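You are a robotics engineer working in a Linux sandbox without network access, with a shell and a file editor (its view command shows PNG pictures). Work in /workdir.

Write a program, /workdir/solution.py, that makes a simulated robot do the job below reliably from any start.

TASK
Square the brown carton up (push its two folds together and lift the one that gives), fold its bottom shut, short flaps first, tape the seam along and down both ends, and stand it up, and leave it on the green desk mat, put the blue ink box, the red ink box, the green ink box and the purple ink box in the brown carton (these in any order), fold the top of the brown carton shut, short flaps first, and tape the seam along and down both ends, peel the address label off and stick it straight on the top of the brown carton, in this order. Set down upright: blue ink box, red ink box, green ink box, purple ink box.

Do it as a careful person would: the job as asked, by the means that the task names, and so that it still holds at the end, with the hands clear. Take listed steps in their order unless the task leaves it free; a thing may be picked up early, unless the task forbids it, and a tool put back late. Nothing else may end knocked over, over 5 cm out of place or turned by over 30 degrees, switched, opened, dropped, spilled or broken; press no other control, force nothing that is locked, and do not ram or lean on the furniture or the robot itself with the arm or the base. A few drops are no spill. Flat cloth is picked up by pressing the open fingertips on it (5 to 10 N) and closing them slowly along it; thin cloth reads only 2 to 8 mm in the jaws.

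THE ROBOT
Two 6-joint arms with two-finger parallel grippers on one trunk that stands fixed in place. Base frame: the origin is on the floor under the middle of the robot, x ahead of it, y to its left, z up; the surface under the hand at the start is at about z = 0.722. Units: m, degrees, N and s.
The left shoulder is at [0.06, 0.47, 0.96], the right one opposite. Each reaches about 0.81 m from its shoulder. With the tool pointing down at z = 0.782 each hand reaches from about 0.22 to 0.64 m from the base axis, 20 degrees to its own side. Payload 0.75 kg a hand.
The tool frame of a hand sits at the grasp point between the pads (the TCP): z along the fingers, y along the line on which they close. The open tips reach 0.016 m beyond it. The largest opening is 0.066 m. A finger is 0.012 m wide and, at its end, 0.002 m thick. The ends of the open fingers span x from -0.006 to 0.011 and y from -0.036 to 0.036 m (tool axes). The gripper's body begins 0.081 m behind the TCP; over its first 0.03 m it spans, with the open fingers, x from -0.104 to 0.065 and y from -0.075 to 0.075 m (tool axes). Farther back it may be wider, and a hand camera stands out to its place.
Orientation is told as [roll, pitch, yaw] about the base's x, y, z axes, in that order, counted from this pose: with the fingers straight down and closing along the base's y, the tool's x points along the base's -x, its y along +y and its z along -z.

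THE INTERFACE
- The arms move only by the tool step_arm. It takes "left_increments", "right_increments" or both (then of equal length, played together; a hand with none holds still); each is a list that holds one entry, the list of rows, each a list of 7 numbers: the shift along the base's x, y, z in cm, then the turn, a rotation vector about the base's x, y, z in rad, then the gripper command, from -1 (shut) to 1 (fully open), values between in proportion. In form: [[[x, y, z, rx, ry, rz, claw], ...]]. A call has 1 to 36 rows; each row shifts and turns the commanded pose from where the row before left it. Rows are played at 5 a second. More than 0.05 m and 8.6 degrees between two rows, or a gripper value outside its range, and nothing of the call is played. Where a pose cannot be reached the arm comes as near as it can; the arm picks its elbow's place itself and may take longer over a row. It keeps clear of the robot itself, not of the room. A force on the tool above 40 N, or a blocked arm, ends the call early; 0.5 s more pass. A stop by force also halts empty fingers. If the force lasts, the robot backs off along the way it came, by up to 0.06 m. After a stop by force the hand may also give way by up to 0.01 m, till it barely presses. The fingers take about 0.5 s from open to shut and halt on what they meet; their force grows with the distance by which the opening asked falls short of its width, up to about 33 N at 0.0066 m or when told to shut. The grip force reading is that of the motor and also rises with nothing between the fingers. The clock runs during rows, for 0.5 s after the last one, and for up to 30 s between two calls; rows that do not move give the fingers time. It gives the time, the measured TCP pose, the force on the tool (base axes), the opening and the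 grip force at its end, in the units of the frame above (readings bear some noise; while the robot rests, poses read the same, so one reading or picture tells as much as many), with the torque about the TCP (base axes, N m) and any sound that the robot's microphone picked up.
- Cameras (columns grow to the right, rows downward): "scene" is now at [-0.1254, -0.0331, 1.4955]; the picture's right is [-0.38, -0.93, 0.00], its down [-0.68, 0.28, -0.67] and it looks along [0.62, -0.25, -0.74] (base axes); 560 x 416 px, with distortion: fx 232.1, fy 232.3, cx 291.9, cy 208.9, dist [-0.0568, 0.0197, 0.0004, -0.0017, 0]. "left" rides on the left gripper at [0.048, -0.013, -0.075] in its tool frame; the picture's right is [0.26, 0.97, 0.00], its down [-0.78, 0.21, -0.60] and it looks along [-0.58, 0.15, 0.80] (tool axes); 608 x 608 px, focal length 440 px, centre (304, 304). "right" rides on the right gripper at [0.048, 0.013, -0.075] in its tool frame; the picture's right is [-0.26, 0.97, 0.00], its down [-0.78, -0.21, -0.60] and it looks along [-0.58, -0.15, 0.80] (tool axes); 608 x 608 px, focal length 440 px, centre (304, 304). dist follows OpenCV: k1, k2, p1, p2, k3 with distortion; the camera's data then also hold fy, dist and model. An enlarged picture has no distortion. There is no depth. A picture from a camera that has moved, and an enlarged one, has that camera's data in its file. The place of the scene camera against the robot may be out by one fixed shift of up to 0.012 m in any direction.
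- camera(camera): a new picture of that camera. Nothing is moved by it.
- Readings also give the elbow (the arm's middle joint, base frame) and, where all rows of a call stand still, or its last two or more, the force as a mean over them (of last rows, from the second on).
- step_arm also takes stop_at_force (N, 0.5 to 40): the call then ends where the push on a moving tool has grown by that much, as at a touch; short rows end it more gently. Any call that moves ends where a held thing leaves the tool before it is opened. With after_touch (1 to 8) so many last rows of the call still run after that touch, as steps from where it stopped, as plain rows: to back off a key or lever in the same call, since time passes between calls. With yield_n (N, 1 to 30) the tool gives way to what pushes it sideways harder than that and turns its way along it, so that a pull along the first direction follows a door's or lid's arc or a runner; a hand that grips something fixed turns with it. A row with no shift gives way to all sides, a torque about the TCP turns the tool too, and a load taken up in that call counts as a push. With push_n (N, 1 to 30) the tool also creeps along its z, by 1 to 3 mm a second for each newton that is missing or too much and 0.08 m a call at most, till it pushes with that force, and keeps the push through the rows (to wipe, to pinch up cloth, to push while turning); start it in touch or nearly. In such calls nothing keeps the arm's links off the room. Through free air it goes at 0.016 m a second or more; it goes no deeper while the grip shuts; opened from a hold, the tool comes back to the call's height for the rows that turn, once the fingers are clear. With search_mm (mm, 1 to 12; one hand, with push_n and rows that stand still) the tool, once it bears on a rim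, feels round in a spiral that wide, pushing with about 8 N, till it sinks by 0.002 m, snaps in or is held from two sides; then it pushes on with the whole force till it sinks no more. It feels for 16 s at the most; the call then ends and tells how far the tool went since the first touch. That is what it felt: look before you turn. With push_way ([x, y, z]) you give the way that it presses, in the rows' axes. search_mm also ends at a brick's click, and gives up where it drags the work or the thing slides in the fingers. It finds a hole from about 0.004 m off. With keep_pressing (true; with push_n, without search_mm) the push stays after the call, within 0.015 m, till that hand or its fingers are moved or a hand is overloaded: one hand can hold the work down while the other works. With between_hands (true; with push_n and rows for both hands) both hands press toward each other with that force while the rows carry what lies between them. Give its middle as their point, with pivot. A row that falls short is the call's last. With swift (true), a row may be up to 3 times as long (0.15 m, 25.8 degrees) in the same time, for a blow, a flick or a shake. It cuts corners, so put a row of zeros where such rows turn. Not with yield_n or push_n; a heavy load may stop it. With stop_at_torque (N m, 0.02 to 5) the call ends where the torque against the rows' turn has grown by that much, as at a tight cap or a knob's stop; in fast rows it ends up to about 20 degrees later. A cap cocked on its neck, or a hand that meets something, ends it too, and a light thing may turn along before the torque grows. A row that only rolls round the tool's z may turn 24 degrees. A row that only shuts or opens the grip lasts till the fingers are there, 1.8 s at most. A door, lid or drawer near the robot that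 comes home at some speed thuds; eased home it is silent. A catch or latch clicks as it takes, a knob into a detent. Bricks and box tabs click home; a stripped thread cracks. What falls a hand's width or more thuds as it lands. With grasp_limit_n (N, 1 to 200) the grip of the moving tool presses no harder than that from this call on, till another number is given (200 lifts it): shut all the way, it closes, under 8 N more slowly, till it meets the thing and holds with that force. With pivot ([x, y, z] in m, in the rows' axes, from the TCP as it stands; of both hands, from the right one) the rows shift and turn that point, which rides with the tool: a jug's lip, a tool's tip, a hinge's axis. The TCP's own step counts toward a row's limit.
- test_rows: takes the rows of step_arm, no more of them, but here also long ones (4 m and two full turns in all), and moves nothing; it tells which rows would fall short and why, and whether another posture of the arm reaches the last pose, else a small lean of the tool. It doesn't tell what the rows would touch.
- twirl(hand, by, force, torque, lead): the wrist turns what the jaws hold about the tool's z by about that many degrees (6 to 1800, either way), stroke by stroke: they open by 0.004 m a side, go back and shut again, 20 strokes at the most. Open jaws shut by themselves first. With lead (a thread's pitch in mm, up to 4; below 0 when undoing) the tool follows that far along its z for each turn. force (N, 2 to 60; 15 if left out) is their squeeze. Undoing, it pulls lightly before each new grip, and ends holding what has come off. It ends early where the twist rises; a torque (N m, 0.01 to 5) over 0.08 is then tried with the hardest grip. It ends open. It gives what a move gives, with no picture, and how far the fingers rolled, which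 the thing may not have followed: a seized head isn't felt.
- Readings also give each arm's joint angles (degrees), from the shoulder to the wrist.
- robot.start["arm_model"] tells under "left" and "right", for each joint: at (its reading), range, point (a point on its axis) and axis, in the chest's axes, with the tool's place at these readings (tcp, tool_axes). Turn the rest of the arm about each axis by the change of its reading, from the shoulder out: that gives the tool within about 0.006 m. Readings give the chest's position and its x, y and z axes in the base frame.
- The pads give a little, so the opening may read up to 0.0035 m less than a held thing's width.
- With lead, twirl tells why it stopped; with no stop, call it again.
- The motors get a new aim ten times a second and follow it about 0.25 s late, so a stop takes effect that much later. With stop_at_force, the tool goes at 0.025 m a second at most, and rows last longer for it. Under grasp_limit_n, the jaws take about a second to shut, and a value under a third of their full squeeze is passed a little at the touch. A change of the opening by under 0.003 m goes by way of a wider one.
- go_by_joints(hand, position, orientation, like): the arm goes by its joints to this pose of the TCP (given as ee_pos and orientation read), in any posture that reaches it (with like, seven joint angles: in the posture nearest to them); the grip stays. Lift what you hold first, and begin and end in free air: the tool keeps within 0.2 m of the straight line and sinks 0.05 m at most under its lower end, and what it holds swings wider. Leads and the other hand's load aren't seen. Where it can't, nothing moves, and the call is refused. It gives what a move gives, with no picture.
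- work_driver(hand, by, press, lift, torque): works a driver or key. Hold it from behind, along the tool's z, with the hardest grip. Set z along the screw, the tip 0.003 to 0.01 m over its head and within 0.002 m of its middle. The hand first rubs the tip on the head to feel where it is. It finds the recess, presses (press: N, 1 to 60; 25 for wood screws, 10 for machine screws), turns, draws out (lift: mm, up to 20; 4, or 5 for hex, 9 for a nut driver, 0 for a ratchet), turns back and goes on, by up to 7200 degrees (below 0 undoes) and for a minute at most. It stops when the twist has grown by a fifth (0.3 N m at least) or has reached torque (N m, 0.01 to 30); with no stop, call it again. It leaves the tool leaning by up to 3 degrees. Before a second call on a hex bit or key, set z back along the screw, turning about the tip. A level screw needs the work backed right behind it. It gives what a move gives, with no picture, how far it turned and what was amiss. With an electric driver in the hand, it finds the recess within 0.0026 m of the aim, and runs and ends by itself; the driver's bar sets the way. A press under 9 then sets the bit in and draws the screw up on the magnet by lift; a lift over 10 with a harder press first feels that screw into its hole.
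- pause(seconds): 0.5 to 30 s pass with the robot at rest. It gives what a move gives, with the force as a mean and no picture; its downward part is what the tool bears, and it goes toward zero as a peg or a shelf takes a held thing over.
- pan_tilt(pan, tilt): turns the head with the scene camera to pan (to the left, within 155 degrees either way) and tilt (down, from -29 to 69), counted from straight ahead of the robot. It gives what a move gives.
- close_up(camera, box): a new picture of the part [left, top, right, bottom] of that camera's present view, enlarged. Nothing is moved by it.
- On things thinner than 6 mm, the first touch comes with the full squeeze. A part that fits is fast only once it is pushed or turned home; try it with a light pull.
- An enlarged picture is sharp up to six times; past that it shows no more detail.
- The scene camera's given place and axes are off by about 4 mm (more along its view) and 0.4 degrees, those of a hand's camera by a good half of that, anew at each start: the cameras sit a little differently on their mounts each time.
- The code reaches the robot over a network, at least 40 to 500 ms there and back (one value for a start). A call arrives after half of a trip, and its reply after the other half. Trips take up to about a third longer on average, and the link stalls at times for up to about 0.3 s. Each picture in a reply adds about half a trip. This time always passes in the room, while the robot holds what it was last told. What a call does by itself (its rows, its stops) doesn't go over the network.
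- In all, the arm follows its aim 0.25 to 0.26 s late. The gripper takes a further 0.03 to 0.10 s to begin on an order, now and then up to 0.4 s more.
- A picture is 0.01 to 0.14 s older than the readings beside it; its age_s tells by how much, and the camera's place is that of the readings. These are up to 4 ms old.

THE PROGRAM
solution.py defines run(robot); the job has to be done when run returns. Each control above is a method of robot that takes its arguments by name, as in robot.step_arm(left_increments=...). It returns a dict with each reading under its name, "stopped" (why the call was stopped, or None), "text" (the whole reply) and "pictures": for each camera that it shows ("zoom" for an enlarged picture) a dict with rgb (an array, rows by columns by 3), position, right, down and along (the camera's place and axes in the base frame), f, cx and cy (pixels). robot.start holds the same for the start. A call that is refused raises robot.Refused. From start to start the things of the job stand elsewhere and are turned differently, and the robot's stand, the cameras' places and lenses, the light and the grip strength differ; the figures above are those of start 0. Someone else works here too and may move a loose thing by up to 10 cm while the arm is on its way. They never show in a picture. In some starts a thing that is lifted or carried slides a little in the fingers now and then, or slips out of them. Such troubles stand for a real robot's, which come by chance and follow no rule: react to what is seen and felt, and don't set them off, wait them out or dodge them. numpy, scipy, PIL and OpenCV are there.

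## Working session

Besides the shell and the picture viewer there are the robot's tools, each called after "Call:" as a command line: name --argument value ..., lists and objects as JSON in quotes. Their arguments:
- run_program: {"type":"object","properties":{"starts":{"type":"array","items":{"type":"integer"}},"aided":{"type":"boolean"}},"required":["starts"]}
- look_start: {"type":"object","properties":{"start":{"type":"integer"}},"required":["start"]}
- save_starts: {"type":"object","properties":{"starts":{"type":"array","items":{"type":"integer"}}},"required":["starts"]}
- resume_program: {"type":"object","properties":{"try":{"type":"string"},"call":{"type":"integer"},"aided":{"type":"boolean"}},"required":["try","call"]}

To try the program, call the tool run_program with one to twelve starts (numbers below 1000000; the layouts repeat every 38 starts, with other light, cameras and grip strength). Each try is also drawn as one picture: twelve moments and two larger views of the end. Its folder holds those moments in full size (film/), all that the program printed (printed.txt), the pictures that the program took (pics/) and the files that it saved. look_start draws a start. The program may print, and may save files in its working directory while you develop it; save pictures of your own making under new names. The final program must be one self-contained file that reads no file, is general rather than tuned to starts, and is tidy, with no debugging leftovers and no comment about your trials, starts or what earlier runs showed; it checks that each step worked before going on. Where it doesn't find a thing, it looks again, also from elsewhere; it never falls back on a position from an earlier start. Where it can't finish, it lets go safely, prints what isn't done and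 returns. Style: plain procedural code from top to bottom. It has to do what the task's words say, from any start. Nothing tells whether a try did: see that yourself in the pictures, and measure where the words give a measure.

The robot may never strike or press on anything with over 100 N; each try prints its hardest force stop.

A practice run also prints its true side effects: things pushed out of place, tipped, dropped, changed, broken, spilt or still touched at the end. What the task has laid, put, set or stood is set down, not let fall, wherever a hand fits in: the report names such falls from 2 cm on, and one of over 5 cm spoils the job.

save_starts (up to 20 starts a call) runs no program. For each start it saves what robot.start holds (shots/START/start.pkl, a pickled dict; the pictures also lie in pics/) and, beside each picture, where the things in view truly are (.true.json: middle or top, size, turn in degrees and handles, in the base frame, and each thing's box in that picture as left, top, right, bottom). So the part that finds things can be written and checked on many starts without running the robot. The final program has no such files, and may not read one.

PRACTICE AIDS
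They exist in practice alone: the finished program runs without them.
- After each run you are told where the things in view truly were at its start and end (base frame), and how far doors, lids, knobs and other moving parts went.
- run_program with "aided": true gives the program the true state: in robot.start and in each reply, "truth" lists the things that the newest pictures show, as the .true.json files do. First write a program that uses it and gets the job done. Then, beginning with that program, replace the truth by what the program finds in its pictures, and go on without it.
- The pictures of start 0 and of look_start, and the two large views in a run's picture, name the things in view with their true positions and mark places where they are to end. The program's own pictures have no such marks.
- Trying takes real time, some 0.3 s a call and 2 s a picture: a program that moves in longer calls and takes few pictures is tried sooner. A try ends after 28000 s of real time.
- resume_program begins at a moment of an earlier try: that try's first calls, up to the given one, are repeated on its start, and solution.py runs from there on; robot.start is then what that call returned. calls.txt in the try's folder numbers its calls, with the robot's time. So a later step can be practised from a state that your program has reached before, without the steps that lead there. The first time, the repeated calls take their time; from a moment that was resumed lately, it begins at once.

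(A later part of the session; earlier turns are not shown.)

Call:
run_program --starts '[46,52,59,72,40,44]' --aided true

```text
start 46: the program ran to its end; ended at 1935 s after 862 calls; force stops 1, the hardest at 40 N; side effects: none; picture: runs/064_start46/film.png
truly, at the start (base frame, m): brown carton middle [0.39, -0.207, 0.724], turned -110.0 degrees; green desk mat top [0.37, -0.19, 0.722], turned -90.0 degrees; blue ink box middle [0.241, 0.088, 0.751], turned 120.0 degrees; brown carton inside top [0.343, -0.19, 0.795], turned -110.0 degrees; red ink box middle [0.291, 0.164, 0.751], turned -69.0 degrees; green ink box middle [0.399, 0.042, 0.751], turned -159.0 degrees; purple ink box middle [0.377, 0.117, 0.751], turned 90.0 degrees; address label middle [0.47, 0.119, 0.795], turned -88.0 degrees; label feeder middle [0.51, 0.12, 0.757], turned -88.0 degrees; brown carton left wall middle [0.4, -0.179, 0.73], turned to 2.0 degrees (shut 90.0, open 0.0); brown carton left bottom flap middle [0.318, -0.148, 0.73], turned to 0.0 degrees (shut 90.0, open 0.0); brown carton front bottom flap middle [0.304, -0.175, 0.724], turned to 0.0 degrees (shut 90.0, open 0.0); brown carton left top flap middle [0.482, -0.209, 0.73], turned to 0.0 degrees (shut 90.0, open 0.0); brown carton back wall middle [0.342, -0.338, 0.733], turned to 178.0 degrees (shut 90.0, open 0.0); brown carton front top flap middle [0.475, -0.238, 0.724], turned to 0.0 degrees (shut 90.0, open 0.0); brown carton back bottom flap middle [0.256, -0.307, 0.733], turned to 0.0 degrees (shut 90.0, open 0.0)
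truly, at the end (base frame, m): brown carton middle [0.456, -0.045, 0.779], turned -45.0 degrees; green desk mat top [0.37, -0.19, 0.722], turned -90.0 degrees; blue ink box middle [0.395, -0.049, 0.76], turned 44.0 degrees; red ink box middle [0.415, -0.141, 0.76], turned -47.0 degrees; green ink box middle [0.453, -0.106, 0.76], turned -137.0 degrees; purple ink box middle [0.358, -0.088, 0.76], turned 44.0 degrees; address label middle [0.47, 0.119, 0.795], turned -88.0 degrees; brown carton back top flap middle [0.352, -0.147, 0.871], turned to -3.5 degrees (shut 90.0, open 0.0); brown carton front top flap middle [0.458, -0.043, 0.871], turned to -4.1 degrees (shut 90.0, open 0.0); brown carton left top flap middle [0.357, -0.047, 0.841], turned to 73.9 degrees (shut 90.0, open 0.0); brown carton right top flap middle [0.452, -0.143, 0.841], turned to 73.9 degrees (shut 90.0, open 0.0); brown carton back wall middle [0.353, -0.146, 0.78], turned to 90.1 degrees (shut 90.0, open 0.0); brown carton right wall middle [0.476, -0.168, 0.78], turned to 89.9 degrees (shut 90.0, open 0.0); brown carton left wall middle [0.333, -0.023, 0.78], turned to 89.9 degrees (shut 90.0, open 0.0); brown carton front bottom flap middle [0.43, -0.07, 0.724], turned to 89.9 degrees (shut 90.0, open 0.0); brown carton right bottom flap middle [0.451, -0.143, 0.728], turned to 89.7 degrees (shut 90.0, open 0.0)
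truly, parts that move: brown carton left wall turns from 90 (shut) to 0 (open) degrees: 2 at the start, 2 to 135 on the way, 89.9 at the end; brown carton left bottom flap turns from 90 (shut) to 0 (open) degrees: 0 at the start, 0 to 143.1 on the way, 89.7 at the end; brown carton front bottom flap turns from 90 (shut) to 0 (open) degrees: 0 at the start, -0.4 to 90.4 on the way, 89.9 at the end; brown carton left top flap turns from 90 (shut) to 0 (open) degrees: 0 at the start, -95.7 to 123.1 on the way, 73.9 at the end; brown carton back wall turns from 90 (shut) to 0 (open) degrees: 178 at the start, 45 to 178 on the way, 90.1 at the end; brown carton front top flap turns from 90 (shut) to 0 (open) degrees: 0 at the start, -114.9 to 13.5 on the way, -4.1 at the end; brown carton back bottom flap turns from 90 (shut) to 0 (open) degrees: 0 at the start, -0.5 to 90.4 on the way, 89.9 at the end; brown carton right bottom flap turns from 90 (shut) to 0 (open) degrees: -0 at the start, -0 to 143.3 on the way, 89.7 at the end
Taping is broken off: the right hand does not meet what it should press on

start 52: the program ran to its end; ended at 936 s after 450 calls; force stops 0; side effects: none; picture: runs/064_start52/film.png
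truly, at the start (base frame, m): brown carton middle [0.363, -0.078, 0.724], turned -82.0 degrees; green desk mat top [0.42, -0.09, 0.722], turned -90.0 degrees; blue ink box middle [0.369, 0.221, 0.751], turned 24.0 degrees; brown carton inside top [0.313, -0.085, 0.795], turned -82.0 degrees; red ink box middle [0.29, 0.213, 0.751], turned 25.0 degrees; green ink box middle [0.283, 0.141, 0.751], turned -5.0 degrees; purple ink box middle [0.437, 0.224, 0.751], turned -88.0 degrees; address label middle [0.499, 0.223, 0.795], turned -85.0 degrees; brown carton left bottom flap middle [0.272, -0.06, 0.73], turned to 0.0 degrees (shut 90.0, open 0.0); brown carton front bottom flap middle [0.272, -0.091, 0.724], turned to 0.0 degrees (shut 90.0, open 0.0); brown carton left wall middle [0.358, -0.048, 0.73], turned to 2.0 degrees (shut 90.0, open 0.0); label feeder middle [0.539, 0.227, 0.757], turned -85.0 degrees; brown carton back bottom flap middle [0.291, -0.229, 0.733], turned to 0.0 degrees (shut 90.0, open 0.0); brown carton back wall middle [0.382, -0.217, 0.733], turned to 178.0 degrees (shut 90.0, open 0.0); brown carton left top flap middle [0.445, -0.036, 0.73], turned to 0.0 degrees (shut 90.0, open 0.0); brown carton front top flap middle [0.453, -0.065, 0.724], turned to 0.0 degrees (shut 90.0, open 0.0)
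truly, at the end (base frame, m): brown carton middle [0.428, -0.082, 0.779], turned -37.0 degrees; green desk mat top [0.42, -0.09, 0.722], turned -90.0 degrees; blue ink box middle [0.369, 0.221, 0.751], turned 24.0 degrees; brown carton inside top [0.385, -0.14, 0.73], turned -37.0 degrees; red ink box middle [0.254, 0.074, 0.752], turned -91.0 degrees; green ink box middle [0.265, 0.285, 0.751], turned -90.0 degrees; purple ink box middle [0.437, 0.224, 0.751], turned -88.0 degrees; address label middle [0.499, 0.223, 0.795], turned -85.0 degrees; brown carton left top flap middle [0.28, -0.06, 0.852], turned to -55.5 degrees (shut 90.0, open 0.0); brown carton left wall middle [0.304, -0.078, 0.78], turned to 89.9 degrees (shut 90.0, open 0.0); brown carton front top flap middle [0.448, -0.056, 0.848], turned to -67.8 degrees (shut 90.0, open 0.0); brown carton left bottom flap middle [0.332, -0.1, 0.728], turned to 89.7 degrees (shut 90.0, open 0.0); brown carton front bottom flap middle [0.406, -0.111, 0.724], turned to 90.0 degrees (shut 90.0, open 0.0); brown carton back wall middle [0.341, -0.197, 0.78], turned to 90.1 degrees (shut 90.0, open 0.0); brown carton back bottom flap middle [0.363, -0.169, 0.724], turned to 89.9 degrees (shut 90.0, open 0.0); brown carton back top flap middle [0.321, -0.224, 0.846], turned to -72.1 degrees (shut 90.0, open 0.0)
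truly, parts that move: brown carton left bottom flap turns from 90 (shut) to 0 (open) degrees: 0 at the start, 0 to 143.1 on the way, 89.7 at the end; brown carton front bottom flap turns from 90 (shut) to 0 (open) degrees: 0 at the start, -1.7 to 90.4 on the way, 90 at the end; brown carton left wall turns from 90 (shut) to 0 (open) degrees: 2 at the start, 2 to 135 on the way, 89.9 at the end; brown carton back bottom flap turns from 90 (shut) to 0 (open) degrees: 0 at the start, -2.2 to 90.4 on the way, 89.9 at the end; brown carton back wall turns from 90 (shut) to 0 (open) degrees: 178 at the start, 45 to 178 on the way, 90.1 at the end; brown carton left top flap turns from 90 (shut) to 0 (open) degrees: 0 at the start, -94.6 to 0 on the way, -55.5 at the end; brown carton front top flap turns from 90 (shut) to 0 (open) degrees: 0 at the start, -116.9 to 4 on the way, -67.8 at the end; brown carton back top flap turns from 90 (shut) to 0 (open) degrees: 0 at the start, -120.6 to 3.7 on the way, -72.1 at the end

start 59: the program ran to its end; ended at 1918 s after 907 calls; force stops 1, the hardest at 40 N; side effects: ink carton back top is still touched; ink carton front top is still touched; picture: runs/064_start59/film.png
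truly, at the start (base frame, m): brown carton middle [0.419, -0.259, 0.724], turned -24.0 degrees; green desk mat top [0.42, -0.24, 0.722], turned -90.0 degrees; blue ink box middle [0.503, -0.082, 0.753], turned -113.0 degrees; brown carton inside top [0.399, -0.305, 0.795], turned -24.0 degrees; red ink box middle [0.284, 0.067, 0.751], turned 88.0 degrees; green ink box middle [0.287, -0.121, 0.753], turned -86.0 degrees; purple ink box middle [0.399, 0.028, 0.751], turned 159.0 degrees; address label middle [0.498, 0.039, 0.795], turned -93.0 degrees; brown carton left wall middle [0.391, -0.247, 0.73], turned to 2.0 degrees (shut 90.0, open 0.0); brown carton left bottom flap middle [0.356, -0.327, 0.73], turned to 0.0 degrees (shut 90.0, open 0.0); brown carton front bottom flap middle [0.382, -0.343, 0.724], turned to 0.0 degrees (shut 90.0, open 0.0); brown carton left top flap middle [0.427, -0.167, 0.73], turned to 0.0 degrees (shut 90.0, open 0.0); brown carton front top flap middle [0.456, -0.176, 0.724], turned to 0.0 degrees (shut 90.0, open 0.0); label feeder middle [0.538, 0.037, 0.757], turned -93.0 degrees; brown carton back wall middle [0.547, -0.316, 0.733], turned to 178.0 degrees (shut 90.0, open 0.0); brown carton back bottom flap middle [0.509, -0.4, 0.733], turned to 0.0 degrees (shut 90.0, open 0.0)
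truly, at the end (base frame, m): brown carton middle [0.44, -0.133, 0.779], turned -36.0 degrees; blue ink box middle [0.421, -0.238, 0.76], turned 144.0 degrees; red ink box middle [0.451, -0.197, 0.76], turned 145.0 degrees; green ink box middle [0.381, -0.149, 0.76], turned 55.0 degrees; purple ink box middle [0.348, -0.192, 0.76], turned 144.0 degrees; address label middle [0.498, 0.04, 0.795], turned -93.0 degrees; brown carton back top flap middle [0.34, -0.277, 0.852], turned to -61.9 degrees (shut 90.0, open 0.0); brown carton front top flap middle [0.458, -0.107, 0.851], turned to -64.0 degrees (shut 90.0, open 0.0); brown carton back wall middle [0.358, -0.251, 0.779], turned to 91.3 degrees (shut 90.0, open 0.0); brown carton left top flap middle [0.343, -0.151, 0.845], turned to 67.0 degrees (shut 90.0, open 0.0); brown carton right top flap middle [0.453, -0.232, 0.841], turned to 73.9 degrees (shut 90.0, open 0.0); label feeder middle [0.538, 0.037, 0.757], turned -93.0 degrees; brown carton front bottom flap middle [0.419, -0.162, 0.724], turned to 90.0 degrees (shut 90.0, open 0.0); brown carton back bottom flap middle [0.379, -0.222, 0.724], turned to 90.0 degrees (shut 90.0, open 0.0); brown carton left wall middle [0.316, -0.133, 0.779], turned to 88.7 degrees (shut 90.0, open 0.0); brown carton right wall middle [0.482, -0.252, 0.779], turned to 88.7 degrees (shut 90.0, open 0.0)
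truly, parts that move: brown carton left wall turns from 90 (shut) to 0 (open) degrees: 2 at the start, 2 to 135 on the way, 88.7 at the end; brown carton left bottom flap turns from 90 (shut) to 0 (open) degrees: 0 at the start, 0 to 142.9 on the way, 89.7 at the end; brown carton front bottom flap turns from 90 (shut) to 0 (open) degrees: 0 at the start, -2.8 to 90.4 on the way, 90 at the end; brown carton left top flap turns from 90 (shut) to 0 (open) degrees: 0 at the start, -95.9 to 123 on the way, 67 at the end; brown carton front top flap turns from 90 (shut) to 0 (open) degrees: 0 at the start, -121.8 to 4 on the way, -64 at the end; brown carton back wall turns from 90 (shut) to 0 (open) degrees: 178 at the start, 45 to 178 on the way, 91.3 at the end; brown carton back bottom flap turns from 90 (shut) to 0 (open) degrees: 0 at the start, -2.6 to 90.4 on the way, 90 at the end; brown carton back top flap turns from 90 (shut) to 0 (open) degrees: 0 at the start, -119.5 to 8.7 on the way, -61.9 at the end
/workdir/dev/harness.py:178: RuntimeWarning: invalid value encountered in arcsin
  L(D.n,tag,*[f"{h[0]} e {mm(where(h)[0]-W.arm[h].p)} F {I(force(h))} |" for h in HANDS],b and f"{mm(b.p)} y{yaw_of(b.R[:,0]):.0f} up {I(np.degrees(np.arcsin(b.R[2])))} s{b.skew:.1f} {F(b.flaps[upper_end(b)]) if not is_lying(b) else ''}")

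start 72: the program ran to its end; ended at 1151 s after 563 calls; force stops 0; side effects: none; picture: runs/064_start72/film.png
truly, at the start (base frame, m): green desk mat top [0.52, -0.24, 0.722], turned -90.0 degrees; blue ink box middle [0.421, 0.049, 0.751], turned 128.0 degrees; brown carton inside top [0.496, -0.185, 0.795], turned -117.0 degrees; red ink box middle [0.485, 0.13, 0.751], turned 167.0 degrees; green ink box middle [0.355, -0.085, 0.752], turned 176.0 degrees; purple ink box middle [0.5, 0.038, 0.751], turned 67.0 degrees; address label middle [0.606, 0.044, 0.795], turned -100.0 degrees; brown carton back bottom flap middle [0.396, -0.291, 0.733], turned to 0.0 degrees (shut 90.0, open 0.0); brown carton back wall middle [0.477, -0.332, 0.733], turned to 178.0 degrees (shut 90.0, open 0.0); brown carton front bottom flap middle [0.458, -0.166, 0.724], turned to 0.0 degrees (shut 90.0, open 0.0); brown carton left bottom flap middle [0.475, -0.141, 0.73], turned to 0.0 degrees (shut 90.0, open 0.0); brown carton left wall middle [0.553, -0.18, 0.73], turned to 2.0 degrees (shut 90.0, open 0.0); brown carton back top flap middle [0.559, -0.373, 0.733], turned to 0.0 degrees (shut 90.0, open 0.0); label feeder middle [0.646, 0.037, 0.757], turned -100.0 degrees; brown carton front top flap middle [0.622, -0.248, 0.724], turned to 0.0 degrees (shut 90.0, open 0.0); brown carton left top flap middle [0.632, -0.219, 0.73], turned to 0.0 degrees (shut 90.0, open 0.0)
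truly, at the end (base frame, m): brown carton middle [0.422, -0.154, 0.848], turned -37.0 degrees; green desk mat top [0.52, -0.24, 0.722], turned -90.0 degrees; blue ink box middle [0.36, 0.138, 0.751], turned 90.0 degrees; brown carton inside top [0.465, -0.097, 0.898], turned -37.0 degrees; red ink box middle [0.485, 0.13, 0.751], turned 167.0 degrees; green ink box middle [0.417, 0.141, 0.751], turned -89.0 degrees; purple ink box middle [0.55, 0.139, 0.751], turned 90.0 degrees; address label middle [0.606, 0.044, 0.795], turned -100.0 degrees; brown carton right bottom flap middle [0.521, -0.137, 0.9], turned to 90.1 degrees (shut 90.0, open 0.0); brown carton right wall middle [0.548, -0.16, 0.848], turned to 88.2 degrees (shut 90.0, open 0.0); brown carton front bottom flap middle [0.444, -0.126, 0.904], turned to 90.3 degrees (shut 90.0, open 0.0); brown carton back bottom flap middle [0.491, -0.071, 0.904], turned to 90.4 degrees (shut 90.0, open 0.0); brown carton left bottom flap middle [0.414, -0.059, 0.9], turned to 90.3 degrees (shut 90.0, open 0.0); brown carton right top flap middle [0.548, -0.16, 0.761], turned to -0.0 degrees (shut 90.0, open 0.0); brown carton back wall middle [0.512, -0.042, 0.848], turned to 91.8 degrees (shut 90.0, open 0.0); brown carton front top flap middle [0.422, -0.154, 0.757], turned to 0.8 degrees (shut 90.0, open 0.0)
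truly, parts that move: brown carton back bottom flap turns from 90 (shut) to 0 (open) degrees: 0 at the start, 0 to 90.4 on the way, 90.4 at the end; brown carton back wall turns from 90 (shut) to 0 (open) degrees: 178 at the start, 45 to 178 on the way, 91.8 at the end; brown carton front bottom flap turns from 90 (shut) to 0 (open) degrees: 0 at the start, -1.2 to 90.4 on the way, 90.3 at the end; brown carton left bottom flap turns from 90 (shut) to 0 (open) degrees: 0 at the start, 0 to 143.1 on the way, 90.3 at the end; brown carton left wall turns from 90 (shut) to 0 (open) degrees: 2 at the start, 2 to 135 on the way, 88.2 at the end; brown carton back top flap turns from 90 (shut) to 0 (open) degrees: 0 at the start, 0 to 7.2 on the way, 0.9 at the end; brown carton front top flap turns from 90 (shut) to 0 (open) degrees: 0 at the start, -3.9 to 2.9 on the way, 0.8 at the end; brown carton left top flap turns from 90 (shut) to 0 (open) degrees: 0 at the start, 0 to 0.4 on the way, 0.2 at the end

start 40: the program ran to its end; ended at 360 s after 200 calls; force stops 0; side effects: none; picture: runs/064_start40/film.png
truly, at the start (base frame, m): brown carton middle [0.465, -0.07, 0.724], turned -90.0 degrees; green desk mat top [0.47, -0.14, 0.722], turned -90.0 degrees; blue ink box middle [0.306, 0.037, 0.752], turned -86.0 degrees; brown carton inside top [0.415, -0.07, 0.795], turned -90.0 degrees; red ink box middle [0.317, 0.217, 0.751], turned 10.0 degrees; green ink box middle [0.472, 0.131, 0.751], turned 78.0 degrees; purple ink box middle [0.449, 0.241, 0.751], turned 120.0 degrees; address label middle [0.556, 0.16, 0.795], turned -90.0 degrees; brown carton front bottom flap middle [0.374, -0.07, 0.724], turned to 0.0 degrees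 (shut 90.0, open 0.0); brown carton back bottom flap middle [0.374, -0.21, 0.733], turned to 0.0 degrees (shut 90.0, open 0.0); brown carton left bottom flap middle [0.378, -0.04, 0.73], turned to 0.0 degrees (shut 90.0, open 0.0); brown carton back wall middle [0.465, -0.21, 0.733], turned to 178.0 degrees (shut 90.0, open 0.0); brown carton left wall middle [0.465, -0.04, 0.73], turned to 2.0 degrees (shut 90.0, open 0.0); brown carton left top flap middle [0.552, -0.04, 0.73], turned to 0.0 degrees (shut 90.0, open 0.0); brown carton front top flap middle [0.556, -0.07, 0.724], turned to 0.0 degrees (shut 90.0, open 0.0); brown carton back top flap middle [0.556, -0.21, 0.733], turned to 0.0 degrees (shut 90.0, open 0.0)
truly, at the end (base frame, m): green desk mat top [0.47, -0.14, 0.722], turned -90.0 degrees; blue ink box middle [0.377, 0.237, 0.751], turned -90.0 degrees; brown carton inside top [0.341, -0.055, 0.795], turned -88.0 degrees; red ink box middle [0.317, 0.217, 0.751], turned 10.0 degrees; green ink box middle [0.456, 0.177, 0.751], turned 44.0 degrees; purple ink box middle [0.449, 0.241, 0.751], turned 120.0 degrees; address label middle [0.556, 0.16, 0.795], turned -90.0 degrees; label feeder middle [0.596, 0.16, 0.757], turned -90.0 degrees; brown carton left wall middle [0.39, -0.024, 0.73], turned to 2.0 degrees (shut 90.0, open 0.0); brown carton left bottom flap middle [0.303, -0.026, 0.73], turned to 0.0 degrees (shut 90.0, open 0.0); brown carton left top flap middle [0.478, -0.022, 0.73], turned to 0.0 degrees (shut 90.0, open 0.0); brown carton front bottom flap middle [0.3, -0.057, 0.724], turned to 0.0 degrees (shut 90.0, open 0.0); brown carton front top flap middle [0.482, -0.051, 0.724], turned to 0.0 degrees (shut 90.0, open 0.0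)
truly, parts that move: brown carton front bottom flap turns from 90 (shut) to 0 (open) degrees: 0 at the start, 0 to 0 on the way, 0 at the end; brown carton back bottom flap turns from 90 (shut) to 0 (open) degrees: 0 at the start, 0 to 0 on the way, 0 at the end; brown carton left bottom flap turns from 90 (shut) to 0 (open) degrees: 0 at the start, 0 to 0 on the way, 0 at the end; brown carton back wall turns from 90 (shut) to 0 (open) degrees: 178 at the start, 178 to 178 on the way, 178 at the end; brown carton left wall turns from 90 (shut) to 0 (open) degrees: 2 at the start, 2 to 2 on the way, 2 at the end; brown carton left top flap turns from 90 (shut) to 0 (open) degrees: 0 at the start, 0 to 0 on the way, 0 at the end; brown carton front top flap turns from 90 (shut) to 0 (open) degrees: 0 at the start, 0 to 0 on the way, 0 at the end; brown carton back top flap turns from 90 (shut) to 0 (open) degrees: 0 at the start, 0 to 0.6 on the way, 0.6 at the end

start 44: the program ran to its end; ended at 2044 s after 877 calls; force stops 1, the hardest at 40 N; side effects: none; picture: runs/064_start44/film.png
truly, at the start (base frame, m): brown carton middle [0.406, -0.086, 0.724], turned -84.0 degrees; green desk mat top [0.42, -0.14, 0.722], turned -90.0 degrees; blue ink box middle [0.297, 0.078, 0.752], turned -74.0 degrees; brown carton inside top [0.357, -0.091, 0.795], turned -84.0 degrees; red ink box middle [0.31, 0.184, 0.751], turned 122.0 degrees; green ink box middle [0.489, 0.079, 0.752], turned 118.0 degrees; purple ink box middle [0.512, 0.171, 0.751], turned -40.0 degrees; address label middle [0.579, 0.169, 0.795], turned -96.0 degrees; brown carton back wall middle [0.421, -0.225, 0.733], turned to 178.0 degrees (shut 90.0, open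 0.0); brown carton left wall middle [0.403, -0.056, 0.73], turned to 2.0 degrees (shut 90.0, open 0.0); brown carton front bottom flap middle [0.315, -0.096, 0.724], turned to 0.0 degrees (shut 90.0, open 0.0); brown carton back bottom flap middle [0.33, -0.235, 0.733], turned to 0.0 degrees (shut 90.0, open 0.0); brown carton left bottom flap middle [0.316, -0.066, 0.73], turned to 0.0 degrees (shut 90.0, open 0.0); brown carton front top flap middle [0.497, -0.076, 0.724], turned to 0.0 degrees (shut 90.0, open 0.0); brown carton back top flap middle [0.512, -0.215, 0.733], turned to 0.0 degrees (shut 90.0, open 0.0); brown carton left top flap middle [0.49, -0.047, 0.73], turned to 0.0 degrees (shut 90.0, open 0.0)
truly, at the end (base frame, m): brown carton middle [0.464, -0.033, 0.779], turned -32.0 degrees; red ink box middle [0.477, -0.092, 0.76], turned 147.0 degrees; green ink box middle [0.447, -0.138, 0.76], turned 148.0 degrees; address label middle [0.579, 0.169, 0.795], turned -96.0 degrees; brown carton back top flap middle [0.386, -0.157, 0.871], turned to -4.4 degrees (shut 90.0, open 0.0); brown carton front top flap middle [0.466, -0.03, 0.871], turned to -5.1 degrees (shut 90.0, open 0.0); brown carton left top flap middle [0.369, -0.058, 0.842], turned to 73.2 degrees (shut 90.0, open 0.0); brown carton right top flap middle [0.483, -0.129, 0.841], turned to 73.9 degrees (shut 90.0, open 0.0); brown carton back wall middle [0.388, -0.155, 0.78], turned to 90.1 degrees (shut 90.0, open 0.0); brown carton left wall middle [0.34, -0.04, 0.78], turned to 89.9 degrees (shut 90.0, open 0.0); brown carton right wall middle [0.512, -0.148, 0.78], turned to 89.9 degrees (shut 90.0, open 0.0); brown carton left bottom flap middle [0.37, -0.059, 0.728], turned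 to 89.6 degrees (shut 90.0, open 0.0); label feeder middle [0.619, 0.164, 0.757], turned -96.0 degrees; red tape gun middle [0.484, -0.438, 0.749], turned 15.0 degrees; carton leaflet middle [0.777, -0.184, 0.853], turned -93.0 degrees
truly, parts that move: brown carton back wall turns from 90 (shut) to 0 (open) degrees: 178 at the start, 45 to 178 on the way, 90.1 at the end; brown carton left wall turns from 90 (shut) to 0 (open) degrees: 2 at the start, 2 to 135 on the way, 89.9 at the end; brown carton front bottom flap turns from 90 (shut) to 0 (open) degrees: 0 at the start, -1.9 to 90.4 on the way, 89.9 at the end; brown carton back bottom flap turns from 90 (shut) to 0 (open) degrees: 0 at the start, -2.1 to 90.5 on the way, 89.8 at the end; brown carton left bottom flap turns from 90 (shut) to 0 (open) degrees: 0 at the start, 0 to 142.8 on the way, 89.6 at the end; brown carton front top flap turns from 90 (shut) to 0 (open) degrees: 0 at the start, -115.3 to 12.5 on the way, -5.1 at the end; brown carton back top flap turns from 90 (shut) to 0 (open) degrees: 0 at the start, -109.8 to 12.4 on the way, -4.4 at the end; brown carton left top flap turns from 90 (shut) to 0 (open) degrees: 0 at the start, -95.2 to 122 on the way, 73.2 at the end
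```

```bash
cd /workdir && cat > tools/ov.sh <<'E'
for d in /workdir/runs/$1*; do echo "$(basename $d): $(grep '^== mark' $d/log.txt | awk '{printf "%s:%s@%d ", $3,$5,$7}')"; grep FAIL $d/log.txt | cut -c1-220; done; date
E
bash tools/ov.sh 064
```

```text
064_start40: cal:59@121 survey:72@132 
FAIL Stuck('things keep moving before I can square the carton') ['square_up:128', 'squeeze_open:77', 'get_ready:97']
064_start44: cal:58@120 survey:71@132 square:142@282 up:164@329 short:199@403 yaw:218@439 long:264@555 tape:477@1070 stand:544@1232 spread:601@1359 pack:774@1791 short2:813@1872 
FAIL Stuck("the carton's flaps spring back") ['fold_flaps:60']
064_start46: cal:58@115 survey:71@125 square:128@243 up:148@284 short:181@352 yaw:201@389 long:228@442 tape:480@1065 stand:552@1226 spread:692@1563 pack:758@1703 short2:793@1763 
FAIL Stuck("the carton's flaps spring back") ['fold_flaps:60']
064_start52: cal:58@107 survey:71@117 square:127@220 up:148@265 short:180@334 yaw:202@373 long:229@432 tape:298@601 stand:364@755 spread:417@864 
FAIL Stuck('a place is out of reach') ['pack_inks:69', 'pack_ink:60', 'set_ink_down:91', 'move:112', 'move_both:107']
064_start59: cal:59@115 survey:72@125 square:199@384 up:222@424 short:257@495 yaw:278@530 long:322@642 tape:595@1271 stand:665@1419 spread:784@1693 pack:859@1837 short2:896@1898 
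FAIL ValueError('cannot convert float NaN to integer') ['fold_flaps:57', 'bend_flaps:39', 'debug:178', 'I:9', '<genexpr>:9']
064_start72: cal:60@105 survey:73@113 square:167@291 up:185@331 short:221@400 yaw:241@435 long:285@537 
FAIL Stuck('the tape does not cover the seam') ['tape_seam:189']
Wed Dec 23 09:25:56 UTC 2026
```

```bash
cd /workdir && wc -l src/*.py dev/*.py
```

```text
   237 src/10_kin.py
   308 src/20_move.py
    97 src/25_plan.py
   270 src/30_see.py
   326 src/40_things.py
    99 src/45_find.py
   158 src/50_inks.py
   190 src/60_carton.py
    60 src/65_flaps.py
   189 src/70_tape.py
    89 src/75_pack.py
    95 src/80_label.py
    22 src/90_run.py
   233 dev/harness.py
    49 dev/kin.py
   107 dev/lib0.py
    20 dev/off.py
  2549 total
```

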